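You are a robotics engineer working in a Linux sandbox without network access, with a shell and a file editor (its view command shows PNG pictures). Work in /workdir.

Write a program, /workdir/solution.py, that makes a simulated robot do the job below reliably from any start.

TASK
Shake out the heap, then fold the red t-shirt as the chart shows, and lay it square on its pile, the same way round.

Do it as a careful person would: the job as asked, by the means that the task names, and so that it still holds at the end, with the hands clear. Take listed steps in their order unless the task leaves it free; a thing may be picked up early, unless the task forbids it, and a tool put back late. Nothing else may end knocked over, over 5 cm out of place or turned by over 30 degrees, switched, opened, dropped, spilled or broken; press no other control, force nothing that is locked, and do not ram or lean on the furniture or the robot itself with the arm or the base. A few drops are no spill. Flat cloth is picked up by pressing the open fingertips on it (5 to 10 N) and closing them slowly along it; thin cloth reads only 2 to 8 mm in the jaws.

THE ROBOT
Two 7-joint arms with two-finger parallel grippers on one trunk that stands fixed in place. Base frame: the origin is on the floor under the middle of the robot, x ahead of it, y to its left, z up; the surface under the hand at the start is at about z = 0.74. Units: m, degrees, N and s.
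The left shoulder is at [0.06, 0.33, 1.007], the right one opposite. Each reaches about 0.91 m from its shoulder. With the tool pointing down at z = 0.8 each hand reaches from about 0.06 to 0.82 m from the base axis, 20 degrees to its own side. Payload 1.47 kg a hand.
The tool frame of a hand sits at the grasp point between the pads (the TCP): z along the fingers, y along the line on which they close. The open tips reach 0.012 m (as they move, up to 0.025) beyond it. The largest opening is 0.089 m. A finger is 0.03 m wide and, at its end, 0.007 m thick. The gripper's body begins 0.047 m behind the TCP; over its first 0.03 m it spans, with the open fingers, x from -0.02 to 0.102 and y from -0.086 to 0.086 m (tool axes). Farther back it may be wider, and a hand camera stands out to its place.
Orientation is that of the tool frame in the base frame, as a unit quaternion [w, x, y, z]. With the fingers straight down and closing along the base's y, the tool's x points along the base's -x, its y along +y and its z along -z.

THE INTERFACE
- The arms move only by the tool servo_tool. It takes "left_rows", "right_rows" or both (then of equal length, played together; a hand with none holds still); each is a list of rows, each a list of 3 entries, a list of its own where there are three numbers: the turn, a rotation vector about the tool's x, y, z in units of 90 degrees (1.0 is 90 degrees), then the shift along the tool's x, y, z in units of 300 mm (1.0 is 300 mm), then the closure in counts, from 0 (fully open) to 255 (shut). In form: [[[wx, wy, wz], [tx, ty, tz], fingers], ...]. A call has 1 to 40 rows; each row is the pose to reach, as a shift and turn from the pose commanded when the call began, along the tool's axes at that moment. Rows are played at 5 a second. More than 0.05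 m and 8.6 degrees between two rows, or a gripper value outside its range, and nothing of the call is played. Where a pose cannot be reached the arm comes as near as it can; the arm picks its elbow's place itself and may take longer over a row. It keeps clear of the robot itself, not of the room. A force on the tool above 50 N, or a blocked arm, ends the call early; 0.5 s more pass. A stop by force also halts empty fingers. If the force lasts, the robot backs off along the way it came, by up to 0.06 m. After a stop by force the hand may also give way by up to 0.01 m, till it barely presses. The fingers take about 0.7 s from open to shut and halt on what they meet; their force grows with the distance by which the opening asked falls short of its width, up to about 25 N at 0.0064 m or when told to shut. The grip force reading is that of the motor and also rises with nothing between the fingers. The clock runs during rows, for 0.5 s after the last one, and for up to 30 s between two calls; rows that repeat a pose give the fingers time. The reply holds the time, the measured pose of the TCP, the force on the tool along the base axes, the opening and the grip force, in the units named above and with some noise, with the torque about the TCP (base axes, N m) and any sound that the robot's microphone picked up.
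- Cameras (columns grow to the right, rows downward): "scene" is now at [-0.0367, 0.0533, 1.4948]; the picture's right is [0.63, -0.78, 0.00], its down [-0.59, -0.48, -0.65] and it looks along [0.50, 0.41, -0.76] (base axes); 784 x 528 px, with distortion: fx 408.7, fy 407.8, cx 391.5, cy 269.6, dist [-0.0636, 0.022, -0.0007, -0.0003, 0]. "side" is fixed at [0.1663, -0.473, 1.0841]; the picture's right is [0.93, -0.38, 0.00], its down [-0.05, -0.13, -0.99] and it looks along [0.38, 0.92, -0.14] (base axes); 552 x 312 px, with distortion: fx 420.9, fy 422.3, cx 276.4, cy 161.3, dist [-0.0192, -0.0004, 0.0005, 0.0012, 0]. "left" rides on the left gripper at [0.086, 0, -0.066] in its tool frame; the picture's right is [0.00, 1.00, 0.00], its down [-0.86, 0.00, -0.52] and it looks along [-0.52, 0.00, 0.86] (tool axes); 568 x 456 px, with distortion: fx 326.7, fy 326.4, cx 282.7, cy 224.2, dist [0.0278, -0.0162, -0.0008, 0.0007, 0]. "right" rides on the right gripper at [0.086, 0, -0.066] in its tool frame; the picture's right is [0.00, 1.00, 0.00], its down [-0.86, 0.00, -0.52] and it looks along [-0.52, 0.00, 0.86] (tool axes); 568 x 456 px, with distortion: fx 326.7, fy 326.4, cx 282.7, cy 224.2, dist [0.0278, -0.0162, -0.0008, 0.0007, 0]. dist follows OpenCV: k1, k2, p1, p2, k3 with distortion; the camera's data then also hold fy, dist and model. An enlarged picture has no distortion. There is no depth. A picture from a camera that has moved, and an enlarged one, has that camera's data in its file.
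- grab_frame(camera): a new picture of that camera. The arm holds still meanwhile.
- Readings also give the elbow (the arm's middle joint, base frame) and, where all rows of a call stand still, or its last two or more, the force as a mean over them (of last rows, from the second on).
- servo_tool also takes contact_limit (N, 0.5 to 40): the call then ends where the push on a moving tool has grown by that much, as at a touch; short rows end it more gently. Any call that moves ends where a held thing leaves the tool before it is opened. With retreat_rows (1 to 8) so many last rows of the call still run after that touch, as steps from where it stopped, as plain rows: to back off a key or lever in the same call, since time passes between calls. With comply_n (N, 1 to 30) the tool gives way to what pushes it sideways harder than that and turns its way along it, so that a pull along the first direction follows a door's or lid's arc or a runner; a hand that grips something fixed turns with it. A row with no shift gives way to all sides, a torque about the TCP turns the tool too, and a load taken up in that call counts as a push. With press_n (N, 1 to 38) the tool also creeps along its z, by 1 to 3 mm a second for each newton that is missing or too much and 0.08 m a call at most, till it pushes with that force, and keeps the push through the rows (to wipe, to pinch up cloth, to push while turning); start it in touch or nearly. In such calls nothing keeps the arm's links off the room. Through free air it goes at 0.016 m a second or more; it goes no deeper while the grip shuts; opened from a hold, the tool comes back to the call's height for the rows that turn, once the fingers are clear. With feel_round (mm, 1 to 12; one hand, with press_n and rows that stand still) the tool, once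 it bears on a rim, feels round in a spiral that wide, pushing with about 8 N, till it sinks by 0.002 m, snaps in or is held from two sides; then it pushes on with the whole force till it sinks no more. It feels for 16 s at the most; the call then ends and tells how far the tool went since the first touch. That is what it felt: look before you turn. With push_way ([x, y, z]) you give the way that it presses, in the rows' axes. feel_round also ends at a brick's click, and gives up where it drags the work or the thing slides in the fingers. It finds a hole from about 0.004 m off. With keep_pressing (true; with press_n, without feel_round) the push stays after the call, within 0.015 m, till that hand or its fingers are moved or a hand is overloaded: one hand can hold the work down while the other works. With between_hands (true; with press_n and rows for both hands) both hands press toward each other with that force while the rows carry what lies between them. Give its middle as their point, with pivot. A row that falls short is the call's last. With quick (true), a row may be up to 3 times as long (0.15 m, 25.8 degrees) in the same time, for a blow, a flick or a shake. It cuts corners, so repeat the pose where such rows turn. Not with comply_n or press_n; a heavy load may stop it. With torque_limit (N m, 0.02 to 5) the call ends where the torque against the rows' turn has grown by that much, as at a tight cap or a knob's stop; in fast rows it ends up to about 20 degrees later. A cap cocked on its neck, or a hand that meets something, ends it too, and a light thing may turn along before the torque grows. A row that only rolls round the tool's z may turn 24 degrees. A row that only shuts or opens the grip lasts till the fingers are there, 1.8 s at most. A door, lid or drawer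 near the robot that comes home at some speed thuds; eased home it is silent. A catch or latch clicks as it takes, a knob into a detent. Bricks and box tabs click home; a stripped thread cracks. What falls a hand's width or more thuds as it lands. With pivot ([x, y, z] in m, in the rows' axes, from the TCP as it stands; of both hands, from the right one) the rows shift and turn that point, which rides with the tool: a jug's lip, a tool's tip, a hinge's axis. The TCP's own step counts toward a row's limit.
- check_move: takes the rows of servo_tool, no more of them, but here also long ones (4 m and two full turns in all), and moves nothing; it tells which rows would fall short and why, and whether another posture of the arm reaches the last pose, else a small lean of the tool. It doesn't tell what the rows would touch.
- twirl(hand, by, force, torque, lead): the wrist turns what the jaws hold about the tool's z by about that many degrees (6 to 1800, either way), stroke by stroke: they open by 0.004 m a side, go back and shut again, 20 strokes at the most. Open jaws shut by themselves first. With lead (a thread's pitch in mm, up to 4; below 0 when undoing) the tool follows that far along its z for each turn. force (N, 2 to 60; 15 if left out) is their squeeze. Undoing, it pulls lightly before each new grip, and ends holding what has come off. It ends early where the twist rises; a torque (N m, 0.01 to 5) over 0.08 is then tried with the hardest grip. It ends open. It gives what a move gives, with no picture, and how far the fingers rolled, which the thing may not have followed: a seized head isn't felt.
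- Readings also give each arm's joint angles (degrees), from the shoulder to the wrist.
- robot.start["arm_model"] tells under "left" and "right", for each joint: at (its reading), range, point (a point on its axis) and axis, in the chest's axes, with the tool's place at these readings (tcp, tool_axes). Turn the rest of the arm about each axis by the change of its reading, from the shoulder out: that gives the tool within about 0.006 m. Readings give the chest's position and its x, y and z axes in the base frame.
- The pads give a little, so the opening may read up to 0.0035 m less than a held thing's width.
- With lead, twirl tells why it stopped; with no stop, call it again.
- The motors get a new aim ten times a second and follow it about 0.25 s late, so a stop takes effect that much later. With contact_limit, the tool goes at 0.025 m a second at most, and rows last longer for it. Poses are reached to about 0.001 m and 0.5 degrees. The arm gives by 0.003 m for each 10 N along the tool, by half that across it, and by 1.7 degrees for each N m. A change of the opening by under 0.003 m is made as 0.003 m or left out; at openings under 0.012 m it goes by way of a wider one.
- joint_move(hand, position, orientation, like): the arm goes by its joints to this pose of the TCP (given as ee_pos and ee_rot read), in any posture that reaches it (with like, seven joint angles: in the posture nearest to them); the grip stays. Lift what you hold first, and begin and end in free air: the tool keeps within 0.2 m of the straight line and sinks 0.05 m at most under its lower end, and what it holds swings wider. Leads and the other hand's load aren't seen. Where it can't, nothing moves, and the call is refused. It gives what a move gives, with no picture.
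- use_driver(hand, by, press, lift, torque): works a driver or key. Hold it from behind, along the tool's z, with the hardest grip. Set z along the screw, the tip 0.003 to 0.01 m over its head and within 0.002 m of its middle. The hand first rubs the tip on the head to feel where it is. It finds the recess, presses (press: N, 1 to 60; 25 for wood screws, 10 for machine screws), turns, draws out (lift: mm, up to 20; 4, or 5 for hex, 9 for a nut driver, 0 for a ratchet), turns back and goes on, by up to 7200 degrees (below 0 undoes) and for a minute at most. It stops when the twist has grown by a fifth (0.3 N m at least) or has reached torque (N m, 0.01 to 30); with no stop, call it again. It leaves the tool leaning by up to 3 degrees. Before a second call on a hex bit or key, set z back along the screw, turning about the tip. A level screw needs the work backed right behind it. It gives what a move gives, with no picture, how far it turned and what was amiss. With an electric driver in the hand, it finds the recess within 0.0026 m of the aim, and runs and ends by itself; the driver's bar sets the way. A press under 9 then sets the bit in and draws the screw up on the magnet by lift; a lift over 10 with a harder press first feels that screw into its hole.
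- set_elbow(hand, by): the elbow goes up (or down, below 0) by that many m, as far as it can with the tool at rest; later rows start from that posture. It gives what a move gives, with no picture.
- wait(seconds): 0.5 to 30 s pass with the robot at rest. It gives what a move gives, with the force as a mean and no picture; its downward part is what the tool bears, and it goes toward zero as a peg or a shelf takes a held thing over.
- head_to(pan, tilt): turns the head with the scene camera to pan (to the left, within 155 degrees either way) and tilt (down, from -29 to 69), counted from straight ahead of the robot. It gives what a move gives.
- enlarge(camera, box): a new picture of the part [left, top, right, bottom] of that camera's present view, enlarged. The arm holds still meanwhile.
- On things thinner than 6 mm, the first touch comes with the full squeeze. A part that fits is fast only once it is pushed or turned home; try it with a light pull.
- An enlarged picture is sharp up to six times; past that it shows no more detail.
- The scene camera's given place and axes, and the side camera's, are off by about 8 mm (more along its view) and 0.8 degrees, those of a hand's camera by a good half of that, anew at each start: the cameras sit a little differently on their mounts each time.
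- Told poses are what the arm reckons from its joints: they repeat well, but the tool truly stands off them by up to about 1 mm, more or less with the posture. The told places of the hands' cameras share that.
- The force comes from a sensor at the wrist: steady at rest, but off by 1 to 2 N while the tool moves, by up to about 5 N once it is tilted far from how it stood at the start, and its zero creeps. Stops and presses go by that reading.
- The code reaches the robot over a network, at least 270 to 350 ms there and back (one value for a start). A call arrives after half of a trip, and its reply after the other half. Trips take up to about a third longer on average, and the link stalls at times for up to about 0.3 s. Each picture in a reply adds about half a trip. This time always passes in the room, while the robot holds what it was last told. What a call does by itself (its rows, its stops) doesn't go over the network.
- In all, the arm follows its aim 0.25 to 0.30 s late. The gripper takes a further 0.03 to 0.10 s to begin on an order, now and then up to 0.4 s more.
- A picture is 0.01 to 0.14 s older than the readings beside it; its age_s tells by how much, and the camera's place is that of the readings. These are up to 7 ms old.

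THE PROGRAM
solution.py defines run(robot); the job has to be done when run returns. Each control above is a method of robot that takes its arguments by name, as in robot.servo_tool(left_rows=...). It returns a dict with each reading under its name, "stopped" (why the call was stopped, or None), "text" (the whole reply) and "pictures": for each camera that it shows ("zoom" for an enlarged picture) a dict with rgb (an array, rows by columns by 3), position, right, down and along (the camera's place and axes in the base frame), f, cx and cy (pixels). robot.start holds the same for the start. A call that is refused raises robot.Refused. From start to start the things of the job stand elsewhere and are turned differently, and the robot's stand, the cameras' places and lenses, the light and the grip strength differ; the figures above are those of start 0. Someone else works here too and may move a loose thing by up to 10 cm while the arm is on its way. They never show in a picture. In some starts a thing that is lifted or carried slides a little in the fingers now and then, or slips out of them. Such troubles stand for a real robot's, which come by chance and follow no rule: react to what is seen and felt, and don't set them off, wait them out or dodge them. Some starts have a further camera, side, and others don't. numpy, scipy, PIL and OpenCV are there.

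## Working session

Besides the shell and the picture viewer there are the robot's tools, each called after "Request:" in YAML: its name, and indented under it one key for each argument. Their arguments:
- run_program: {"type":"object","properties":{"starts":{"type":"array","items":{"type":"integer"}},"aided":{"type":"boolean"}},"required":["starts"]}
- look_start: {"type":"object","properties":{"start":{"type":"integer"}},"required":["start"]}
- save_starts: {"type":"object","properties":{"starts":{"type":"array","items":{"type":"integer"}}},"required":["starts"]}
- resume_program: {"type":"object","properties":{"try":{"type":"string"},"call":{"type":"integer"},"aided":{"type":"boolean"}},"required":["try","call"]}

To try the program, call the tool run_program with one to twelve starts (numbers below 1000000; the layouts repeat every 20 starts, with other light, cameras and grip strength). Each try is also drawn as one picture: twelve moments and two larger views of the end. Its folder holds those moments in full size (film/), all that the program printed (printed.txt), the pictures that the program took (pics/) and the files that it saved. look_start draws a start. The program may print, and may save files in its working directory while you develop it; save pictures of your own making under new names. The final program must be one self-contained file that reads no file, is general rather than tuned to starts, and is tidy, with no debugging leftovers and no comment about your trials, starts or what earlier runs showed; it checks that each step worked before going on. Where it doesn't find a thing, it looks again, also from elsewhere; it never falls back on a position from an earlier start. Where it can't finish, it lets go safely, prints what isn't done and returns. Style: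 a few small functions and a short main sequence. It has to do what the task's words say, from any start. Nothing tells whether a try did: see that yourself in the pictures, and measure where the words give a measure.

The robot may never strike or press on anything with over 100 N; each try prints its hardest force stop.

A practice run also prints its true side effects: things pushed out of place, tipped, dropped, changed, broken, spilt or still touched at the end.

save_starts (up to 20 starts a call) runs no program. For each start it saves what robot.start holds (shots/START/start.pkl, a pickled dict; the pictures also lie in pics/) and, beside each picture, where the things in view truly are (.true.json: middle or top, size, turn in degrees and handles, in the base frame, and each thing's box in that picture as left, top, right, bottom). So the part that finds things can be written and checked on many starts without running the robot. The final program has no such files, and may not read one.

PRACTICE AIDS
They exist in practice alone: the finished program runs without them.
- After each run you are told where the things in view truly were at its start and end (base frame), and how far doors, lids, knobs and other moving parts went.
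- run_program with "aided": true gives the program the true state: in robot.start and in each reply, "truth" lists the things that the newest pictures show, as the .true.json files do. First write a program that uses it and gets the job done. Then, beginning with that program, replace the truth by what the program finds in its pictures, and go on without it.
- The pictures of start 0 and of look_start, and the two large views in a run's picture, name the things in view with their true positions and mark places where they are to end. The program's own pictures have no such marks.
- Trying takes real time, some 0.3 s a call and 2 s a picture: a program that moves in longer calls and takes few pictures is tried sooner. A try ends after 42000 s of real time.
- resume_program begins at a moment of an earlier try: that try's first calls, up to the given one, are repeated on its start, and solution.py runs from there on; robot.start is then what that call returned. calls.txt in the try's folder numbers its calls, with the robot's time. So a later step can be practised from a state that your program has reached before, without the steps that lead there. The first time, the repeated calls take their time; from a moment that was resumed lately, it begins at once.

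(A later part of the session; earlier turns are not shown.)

View /workdir/dev/m1.png

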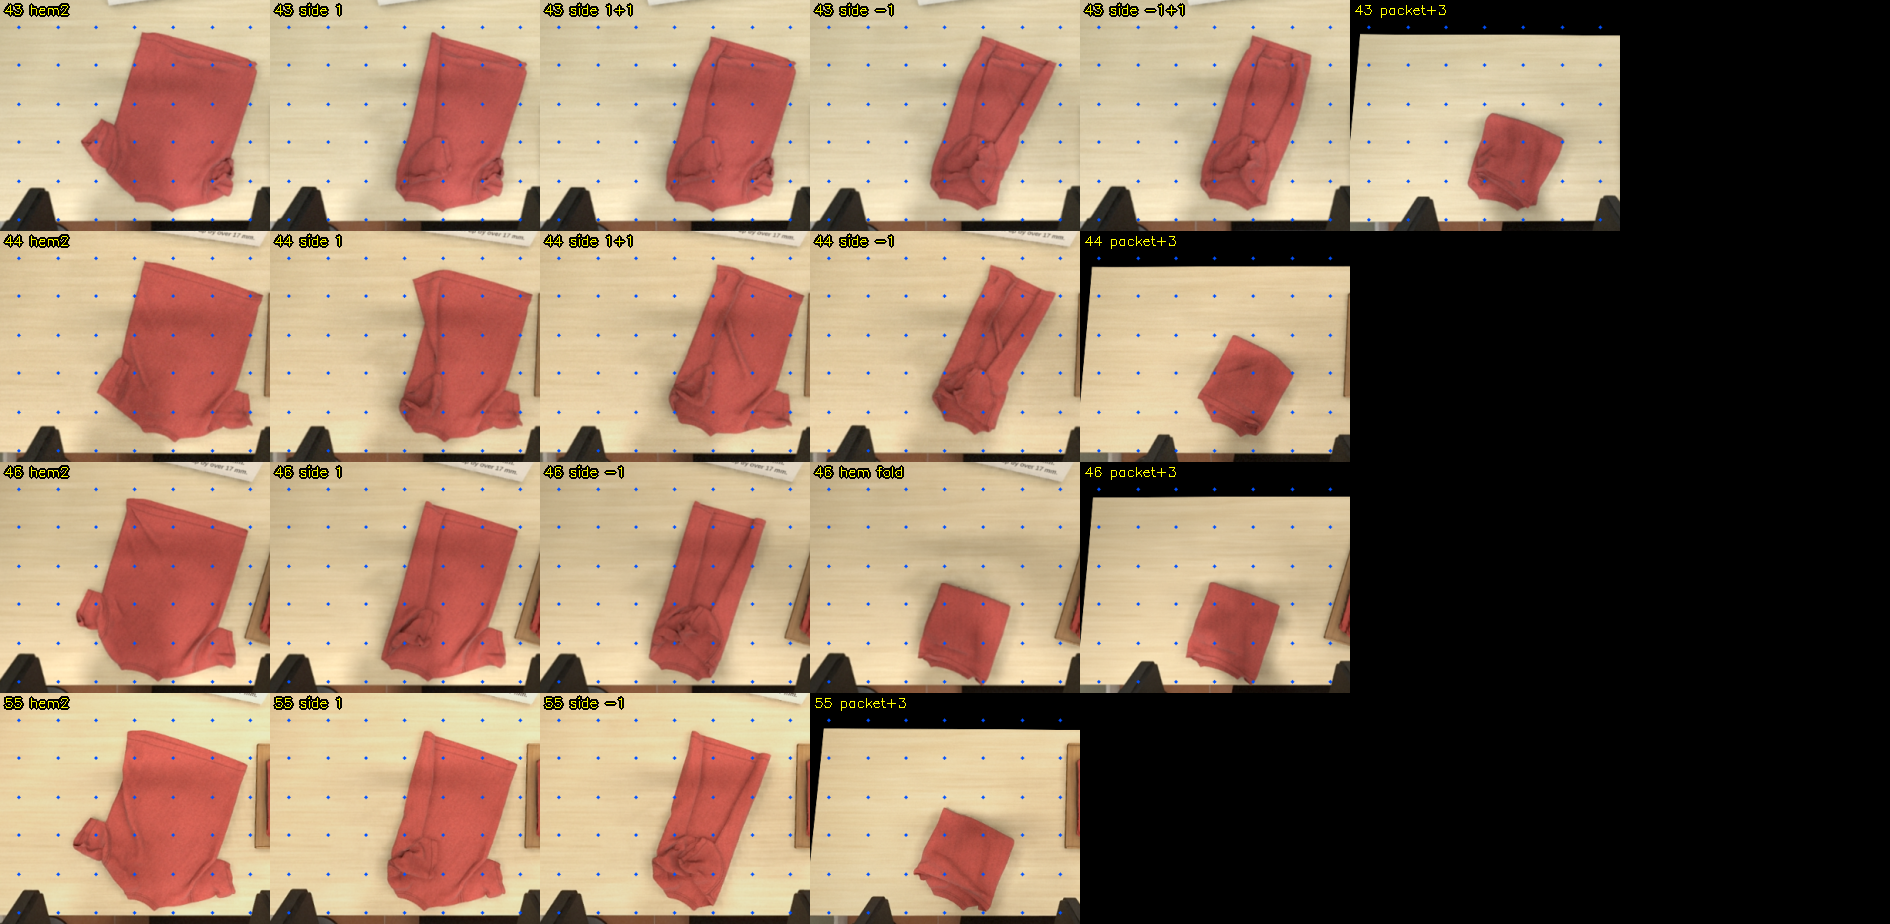

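```bash
cd /workdir; wc -l dev/p/*.py; cat dev/mk.sh; cat dev/p/a_motion.py
```

```text
  175 dev/p/a_motion.py
  252 dev/p/b_sight.py
  478 dev/p/c_job.py
   11 dev/p/v.py
   28 dev/p/z_dev.py
  944 total
#!/bin/bash
cd /workdir/dev/p; cat a_motion.py b_sight.py c_job.py z_dev.py v.py > ${1:-/workdir/solution.py}
"""Shake out a heaped t-shirt, fold it as the chart shows and lay it on its pile."""
from collections import namedtuple

import cv2
import numpy as np
from scipy import ndimage, optimize
from scipy.spatial.transform import Rotation, Slerp

HANDS = ('left', 'right')
SIGN = {'left': 1, 'right': -1}
SHOULDER = {'left': np.array([0.06, 0.33, 1.007]), 'right': np.array([0.06, -0.33, 1.007])}
TABLE = 0.74
DOWN = Rotation.from_euler('x', 180, degrees=True)
WRIST, WRIST_REACH = 0.26, (0.24, 0.69)
GRIP_COUNTS = [255, 210, 170, 130, 80, 0]
GRIP_GAP = [0.0, 0.0155, 0.0296, 0.0435, 0.061, 0.089]
GRIP_TIP = [0.0245, 0.0253, 0.0249, 0.0237, 0.0208, 0.0122]

Pose = namedtuple('Pose', 'tip rot gap')


class Setback(Exception):
    """A step did not go as planned."""


def unit(angle):
    return np.array([np.cos(np.radians(angle)), np.sin(np.radians(angle))])


def bearing(vector):
    return float(np.degrees(np.arctan2(vector[1], vector[0])))


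def wrap(angle, period=360):
    return (angle + period / 2) % period - period / 2


def norm(vector):
    return np.linalg.norm(vector, axis=-1)


def leaning(toward, angle):
    """The turn that swings downward fingers by angle toward that bearing."""
    return Rotation.from_rotvec(np.r_[unit(toward - 90), 0] * angle, degrees=True)


def radial(hand, xy):
    return bearing(xy[:2] - SHOULDER[hand][:2])


def lean_needed(hand, tip, rot=DOWN):
    """How far the fingers must lean away from the shoulder (or toward it, below 0) for the wrist to reach."""
    leans = np.array(sorted(range(-30, 76), key=abs))
    wrists = tip - leaning(radial(hand, tip), leans[:, None]).apply(rot.apply([0, 0, WRIST]))
    reach = norm(wrists - SHOULDER[hand])
    return leans[np.argmin(np.abs(reach - np.clip(reach, *WRIST_REACH)))]


def clear_of_left_arm(tip, rot):
    """Leans the right hand so that its wrist keeps off the left arm's foot."""
    to_foot = SHOULDER['left'] - tip + rot.apply([0, 0, WRIST])
    room = norm([*to_foot[:2], min(to_foot[2] + 0.2, 0)])
    return leaning(bearing(to_foot), np.degrees(max(0.2 - room, 0) / WRIST)) * rot


def pose(hand, xy, height, heading, gap=0.0, toward=0.0, lean=0.0):
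    """Fingertips at height over the table, the camera's side at heading, leaning as asked and as reach needs."""
    tip = np.r_[xy, TABLE + height]
    rot = leaning(toward, lean) * Rotation.from_euler('z', heading, degrees=True) * DOWN
    rot = leaning(radial(hand, tip), lean_needed(hand, tip, rot)) * rot
    if hand == 'right':
        rot = clear_of_left_arm(tip, rot)
    across, along = np.abs(rot.as_matrix()[2, :2])
    return Pose(tip + [0, 0, 0.011 * across + (gap / 2 + 0.007) * along], rot, gap)


def above(hand, x, y, height, gap=0.0, lean=0.0):
    """An easy pose for the arm over that point, leaning to the left if asked."""
    xy = np.array([x, y])
    return pose(hand, xy, height, radial(hand, xy), gap, 90, lean)


def tcp(p):
    return p.tip - p.rot.apply([0, 0, np.interp(p.gap, GRIP_GAP, GRIP_TIP)])


def shifted(p, by, gap=None):
    return Pose(p.tip + by, p.rot, p.gap if gap is None else gap)


class Arms:
    """Plays paths given in the base frame and keeps track of the commanded poses."""

    def __init__(self, robot):
        self.robot, self.state = robot, robot.start
        self.at = {hand: Pose(None, None, GRIP_GAP[-1]) for hand in HANDS}
        self.resync(HANDS)

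    def measured(self, hand):
        rot, gap = Rotation.from_quat(np.roll(self.state[hand + '_ee_rot'], -1)), self.at[hand].gap
        return Pose(self.state[hand + '_ee_pos'] + rot.apply([0, 0, np.interp(gap, GRIP_GAP, GRIP_TIP)]), rot, gap)

    def resync(self, hands):
        self.at.update({hand: self.measured(hand) for hand in hands})

    def force(self, hand):
        return np.array(self.state[hand + '_ft_force'])

    def holds(self, hand):
        return self.at[hand].gap == 0 and 0.001 < self.state[hand + '_opening'] < 0.028

    def jump(self, hand, goal):
        """Goes to the goal by the joints, ending with the elbow up."""
        self.state = self.robot.joint_move(hand=hand, position=tcp(goal).tolist(), orientation=np.roll(goal.rot.as_quat(), 1).tolist(),
                                           like=[-20 * SIGN[hand], -20, 0, 100, 0, 80, 0])
        self.resync([hand])
        log('  jump', hand, self.state['time'], np.round(self.state[hand + '_joint angles']))  # DEV

    def raise_elbows(self):
        for hand in HANDS:
            if abs(self.state[hand + '_joint angles'][2]) > 30:
                try:
                    self.jump(hand, self.at[hand])
                except self.robot.Refused as why:
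                    log('  jump refused', str(why)[:200])  # DEV
                    pass

    def steps(self, legs, speed):
        """Cuts legs ({hand: Pose}, optionally with 'speed' or 'rows') into rows of 0.2 s."""
        now = {hand: self.at[hand] for hand in HANDS if any(hand in leg for leg in legs)}
        path = []
        for leg in legs:
            goal = {hand: leg.get(hand, now[hand]) for hand in now}
            length = max(max(norm(tcp(goal[h]) - tcp(now[h])), 0.34 * (goal[h].rot * now[h].rot.inv()).magnitude())
                         for h in now)
            count = max(leg.get('rows', 1), int(np.ceil(5 * length / leg.get('speed', speed))))
            turns = {h: Slerp([0, 1], Rotation.concatenate([now[h].rot, goal[h].rot])) for h in now}
            path += [{h: Pose(now[h].tip * (1 - t) + goal[h].tip * t, turns[h](t), now[h].gap * (1 - t) + goal[h].gap * t)
                      for h in now} for t in np.arange(1, count + 1) / count]
            now = goal
        return path

    def move(self, *legs, speed=0.22):
        path = self.steps(legs, speed)
        for first in range(0, len(path), 40):
            self.play(path[first:first + 40])

    def play(self, path):
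        call = {}
        for hand in path[0]:
            poses = [self.at[hand]] + [step[hand] for step in path]
            back = poses[0].rot.inv()
            call[hand + '_rows'] = [[((back * p.rot).as_rotvec(degrees=True) / 90).tolist(),
                                     (back.apply(tcp(p) - tcp(poses[0])) / 0.3).tolist(),
                                     round(float(np.interp(p.gap, GRIP_GAP, GRIP_COUNTS)))] for p in poses[1:]]
            if any(norm(tcp(a) - tcp(b)) > 0.0495 or (a.rot * b.rot.inv()).magnitude() > 0.148 for a, b in zip(poses, poses[1:])):
                call['quick'] = True
        self.state = self.robot.servo_tool(**call)
        self.at.update(path[-1])
        astray = max(norm(self.measured(hand).tip - self.at[hand].tip) for hand in path[0]) > 0.025
        note(self, path, call, astray)  # DEV
        self.resync([hand for hand in path[0] if self.state['stopped'] or astray or self.at[hand].tip[2] > TABLE + 0.1])
        if self.state['stopped'] or astray:
            raise Setback(self.state['stopped'] or 'a move fell short')

    def feel_down(self, poses):
        """Lowers the hands from these poses in small steps till each bears on something; gives poses that press with about 8 N."""
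        free = {hand: self.force(hand)[2] for hand in poses}
        for _ in range(16):
            self.move({**poses, 'rows': 2})
            push = {hand: self.force(hand)[2] - free[hand] for hand in poses}
            poses = {hand: shifted(p, [0, 0, np.clip((push[hand] - 8) / 3000, -0.0025, 0.006)]) for hand, p in poses.items()}
            if min(push.values()) > 1.5:
                return poses
        raise Setback('nothing is felt under the fingers')
```

```bash
cd /workdir; cat dev/p/b_sight.py
```

```text
# ---------------------------------------------------------------- seeing

CELL = 0.002
PLAN = np.dstack(np.meshgrid(np.arange(0.12, 0.86, CELL), np.arange(-0.2, 1.0, CELL), indexing='ij'))
CAMERA = np.array([0.086, 0.0, -0.09])
FOLDED = np.array([0.22, 0.18])
# Half the shirt's outline, as (down from the collar, out from the middle).
NECK, SHOULDER_END, CUFF_TOP, CUFF_FOOT, ARMPIT, HEM = HALF_OUTLINE = np.array(
    [(0.0, 0.047), (0.035, 0.125), (0.105, 0.228), (0.188, 0.176), (0.168, 0.15), (0.425, 0.15)])
OUTLINE = np.vstack([[(0.014, 0.0)], HALF_OUTLINE, HALF_OUTLINE[::-1] * [1, -1]])


class Frame(namedtuple('Frame', 'origin angle')):
    """A place and direction on the table; its own points are (along, to the left)."""

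    def world(self, points):
        return self.origin + np.asarray(points) @ [unit(self.angle), unit(self.angle + 90)]

    def own(self, points):
        return (points - self.origin) @ np.transpose([unit(self.angle), unit(self.angle + 90)])


def project(picture, points, skew=(0.0, 0.0)):
    """Pixels of base-frame points; skew is the error of the camera's aim."""
    local = (points - picture['position']) @ np.transpose([picture['right'], picture['down'], picture['along']])
    local = local @ Rotation.from_rotvec([*skew, 0]).as_matrix()
    flat = np.clip(local[..., :2] / np.maximum(local[..., 2:], 1e-3), -1.5, 1.5)
    k1, k2 = picture.get('dist', (0, 0))[:2]
    r2 = np.sum(flat ** 2, -1, keepdims=True)
    return flat * (1 + k1 * r2 + k2 * r2 ** 2) * [picture['f'], picture.get('fy', picture['f'])] + [picture['cx'], picture['cy']]


def rectify(picture, points, skew=(0.0, 0.0)):
    pixels = project(picture, points, skew).astype(np.float32)
    return cv2.remap(picture['rgb'], pixels, None, cv2.INTER_LINEAR)


def colours(image, blur=0.6):
    return np.moveaxis(cv2.GaussianBlur(image.astype(np.float32), (0, 0), blur), -1, 0)


def red_cloth(image):
    """The mask of the red cloth with the print that it encloses."""
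    r, g, b = colours(image)
    red = ndimage.binary_opening((r > 1.9 * g + 3) & (g < 1.45 * b + 6))
    return ndimage.binary_fill_holes(ndimage.binary_closing(red))


def pieces(mask):
    labels, count = ndimage.label(mask)
    return [labels == k for k in range(1, count + 1) if np.sum(labels == k) * CELL ** 2 > 0.004]


def border(mask):
    """The outer edge of a mask as points on the table, anticlockwise."""
    cells = max(cv2.findContours(mask.astype(np.uint8), cv2.RETR_EXTERNAL, cv2.CHAIN_APPROX_NONE)[0], key=len)[:, 0]
    return ndimage.gaussian_filter1d(PLAN[cells[:, 1], cells[:, 0]], 1.0, axis=0, mode='wrap')


def area_of(polygon):
    cells = (polygon - PLAN[0, 0])[:, ::-1] / CELL
    return cv2.fillPoly(np.zeros(PLAN.shape[:2], np.uint8), [np.round(cells * 16).astype(np.int32)], 1, shift=4) > 0


def depth(mask):
    """Signed distance from the mask's edge, above 0 inside."""
    return CELL * (ndimage.distance_transform_edt(mask) - ndimage.distance_transform_edt(~mask))


def sample(field, points):
    return ndimage.map_coordinates(field, ((points - PLAN[0, 0]) / CELL).T, order=1, mode='nearest')


def along(polygon, step=0.006):
    return np.vstack([np.linspace(a, b, max(int(norm(b - a) / step), 1), endpoint=False)
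                      for a, b in zip(polygon, np.roll(polygon, -1, 0))])


def fit_outline(mask, points, guess):
    """The frame in which these points of the outline best follow the mask's edge."""
    field = depth(mask)
    best = optimize.least_squares(lambda p: sample(field, Frame(p[:2], p[2]).world(points)), [*guess.origin, guess.angle],
                                  x_scale=[1, 1, 300], loss='cauchy', f_scale=0.004, diff_step=1e-3).x
    return Frame(best[:2], best[2])


def edge_from(mask, frame, point, way):
    """Where the cloth ends when going that way from the point, all in the frame's own terms."""
    ray = point + np.arange(0, 0.5, 0.001)[:, None] * unit(way)
    inside = ray[sample(mask * 1.0, frame.world(ray)) > 0.5]
    if not len(inside):
        raise Setback('the shirt is not where it was laid')
    return inside[-1]


def corners(edge, arm=18):
    """Indices of the edge's convex corners, and the angle at every point."""
    ahead, behind = np.roll(edge, -arm, 0) - edge, np.roll(edge, arm, 0) - edge
    angle = np.degrees(np.arctan2(behind[:, 1], behind[:, 0]) - np.arctan2(ahead[:, 1], ahead[:, 0])) % 360
    return np.flatnonzero((angle == ndimage.minimum_filter1d(angle, arm, mode='wrap')) & (angle < 135)), angle


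def find_hem(edge):
    """The two square corners with a straight edge of the hem's length between them, if they show."""
    best, found = 1.3, None
    indices = corners(edge)[0]
    for i in indices:
        ring = np.roll(edge, -i, 0)
        for j in (indices - i) % len(edge):
            if not 0.2 < norm(ring[j] - ring[0]) < 0.33 or j > len(edge) / 2:
                continue
            own = Frame(ring[0], bearing(ring[j] - ring[0])).own(ring)
            slants = [bearing(own[-k]) - 90 for k in (25, 55)] + [bearing(own[(j + k) % len(own)] - own[j]) - 90 for k in (25, 55)]
            misfit = abs(own[j, 0] - 2 * HEM[1]) / 0.06 + np.abs(own[:j, 1]).max() / 0.04 + np.abs(slants).sum() / 80
            if misfit < best:
                best, found = misfit, (ring[0], ring[j])
    log('  hem misfit', round(best, 2), found)  # DEV
    return found


def find_ends(edge, toward=None):
    """The two corners that lie farthest apart, or the one farthest toward that bearing and the one farthest from it."""
    sharpness = np.clip(135 - corners(edge)[1], 0, 60) * 0.0004
    score = norm(edge[:, None] - edge) + sharpness
    first = np.argmax(sharpness + (score.max(1) if toward is None else edge @ unit(toward)))
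    return edge[[first, np.argmax(score[first])]]


def find_cuffs(edge, hem):
    """The outermost point on either side, away from the hem."""
    own = Frame(hem[0], bearing(hem[1] - hem[0])).own(edge)
    return edge[[np.argmax(own[:, 0] * side + (own[:, 1] > 0.17)) for side in (-1, 1)]]


def rectangle(frame, size):
    return frame.world(np.array([(1, 1), (-1, 1), (-1, -1), (1, -1)]) * size / 2)


def square_up(mask, angle):
    """Middle frame and size of the smallest rectangle, lying about that way, that holds all but the mask's fringes."""
    def box(frame):
        low, high = np.percentile(frame.own(PLAN[mask]), [1, 99], axis=0)
        return Frame(frame.world((low + high) / 2), frame.angle), (high - low) / 0.98

    return min((box(Frame(np.zeros(2), angle + turn)) for turn in np.arange(-10, 10.1, 0.5)), key=lambda found: np.prod(found[1]))


class Pile(namedtuple('Pile', 'frame size height')):
    """The top shirt of the pile; the frame points to its collar."""

    def clearance(self):
        return -depth(area_of(rectangle(self.frame, self.size)))


def find_ball(image, area):
    """The middle of the print's yellow ball within that area, or None."""
    g, b = colours(image, 1.0)[1:]
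    yellow = (g - b) * ndimage.binary_erosion(area, iterations=7)
    peak = np.unravel_index(np.argmax(yellow), yellow.shape)
    ball = (yellow > 0.6 * yellow[peak]) & (norm(PLAN - PLAN[peak]) < 0.025)
    return PLAN[ball].mean(0) if g[peak] > 1.6 * b[peak] + 10 and 20 < ball.sum() < 200 else None


def folded_shirt(image, near):
    """Frame (toward the collar), size and print's ball of the nearest neat folded shirt lying face up, or None."""
    for piece in sorted(pieces(red_cloth(image)), key=lambda piece: norm(PLAN[piece].mean(0) - near)):
        hull = cv2.convexHull(border(piece).astype(np.float32))[:, 0]
        centre, size, angle = cv2.minAreaRect(hull)
        size, angle = (size, angle) if size[0] > size[1] else (size[::-1], angle + 90)
        ball = find_ball(image, area_of(hull))
        if ball is not None and np.abs(size - FOLDED).max() < 0.04 and cv2.contourArea(hull) > 0.87 * np.prod(size):
            angle += 180 * ((ball - centre) @ unit(angle) > 0)
            return Frame(np.array(centre), wrap(angle)), np.array(size), ball
    return None


class Eyes:
    """Looks down with the left hand's camera."""

    def __init__(self, arms):
        self.arms, self.skew, self.pile, self.image = arms, (0.0, 0.0), None, None

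    def plan(self, picture, height):
        return rectify(picture, np.dstack([PLAN, np.full(PLAN.shape[:2], TABLE + height)]), self.skew)

    def viewpoint(self, xy, height=0.56, heading=0.0):
        view = pose('left', xy, height, heading, GRIP_GAP[-1], heading, 25)
        return pose('left', xy - view.rot.apply(CAMERA)[:2] + 0.05 * unit(heading), height - 0.11, heading, GRIP_GAP[-1], heading, 25)

    def picture(self, view, *first):
        self.arms.move(*first, {'left': view, 'right': PARKED, 'speed': 0.55}, {'rows': 2})
        reply = self.arms.robot.grab_frame(camera='left')
        log('PIC'); truth_of(reply)  # DEV
        return reply['pictures']['left']

    def find_pile(self):
        for xy in ((0.4, 0.2), (0.4, 0.0), (0.5, 0.55)):
            first = self.picture(self.viewpoint(np.array(xy), 0.62))
            seen = folded_shirt(self.plan(first, 0.05), self.pile.frame.origin if self.pile else xy)
            if seen:
                break
        else:
            raise Setback('the pile is not to be seen')
        middle = seen[0].origin
        pictures = [first] + [self.picture(self.viewpoint(middle, 0.55, radial('left', middle) + turn)) for turn in (-50, 80)]
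        found = [folded_shirt(self.plan(picture, 0.05), middle) for picture in pictures]
        if None in found:
            raise Setback('the pile is not to be seen')
        pixels = [project(picture, np.r_[shirt[2], TABLE + 0.05], self.skew) for picture, shirt in zip(pictures, found)]
        solved = optimize.least_squares(
            lambda p: np.ravel([project(picture, p[:3], p[3:]) - pixel for picture, pixel in zip(pictures, pixels)]),
            [*middle, TABLE + 0.05, 0, 0]).x
        self.skew, height = solved[3:], solved[2] - TABLE
        self.pile = Pile(*folded_shirt(self.plan(pictures[-1], height), middle)[:2], height)
        log('pile', self.pile, 'skew', self.skew)  # DEV

    def loose_shirt(self, xy=(0.42, 0.46), height=0.62, level=0.005):
        """The mask of the shirt on the table as seen from over that place, or None."""
        self.image = self.plan(self.picture(self.viewpoint(np.array(xy), height)), level)
        self.arms.raise_elbows()
        off_pile = self.pile.clearance()
        found = [piece for piece in pieces(red_cloth(self.image) & (off_pile > 0.012) & ~self.shadow()) if off_pile[piece].max() > 0.08]
        return max(found, key=lambda piece: np.sum(off_pile[piece]), default=None)

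    def shirt(self, *view):
        """The mask of the shirt on the table, looked for from further places if need be."""
        for place in (view, [(0.44, 0.75)], [(0.44, 0.15)]):
            mask = self.loose_shirt(*place)
            if mask is not None:
                return mask
        raise Setback('the shirt is not to be seen')

    def face_up(self, mask, hem):
        """Whether the part of the print that shows nearest the hem is its broad lettering."""
        r, g, b = colours(self.image)
        light = (g > 0.55 * r) & (b > 0.5 * r) & (depth(depth(mask) > -0.03) > 0.036)
        across, up = Frame(np.mean(hem, 0), bearing(hem[1] - hem[0])).own(PLAN[ndimage.binary_opening(light)]).T
        across, up = across[np.abs(across) < 0.08], up[np.abs(across) < 0.08]
        log('  print', len(up), len(up) and np.ptp(across[up < up.min() + 0.025]).round(3))  # DEV
        return len(up) > 20 and np.ptp(across[up < up.min() + 0.025]) > 0.066

    def shadow(self):
        """The part of the table that the pile hides from the camera."""
        view = self.arms.at['left']
        eye = view.tip + view.rot.apply(CAMERA)
        top = rectangle(self.pile.frame, self.pile.size + 0.024)
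        return area_of(eye[:2] + (top - eye[:2]) / (1 - self.pile.height / (eye[2] - TABLE)))


PARKED = pose('right', np.array([0.4, -0.22]), 0.33, 20, GRIP_GAP[-1])
```

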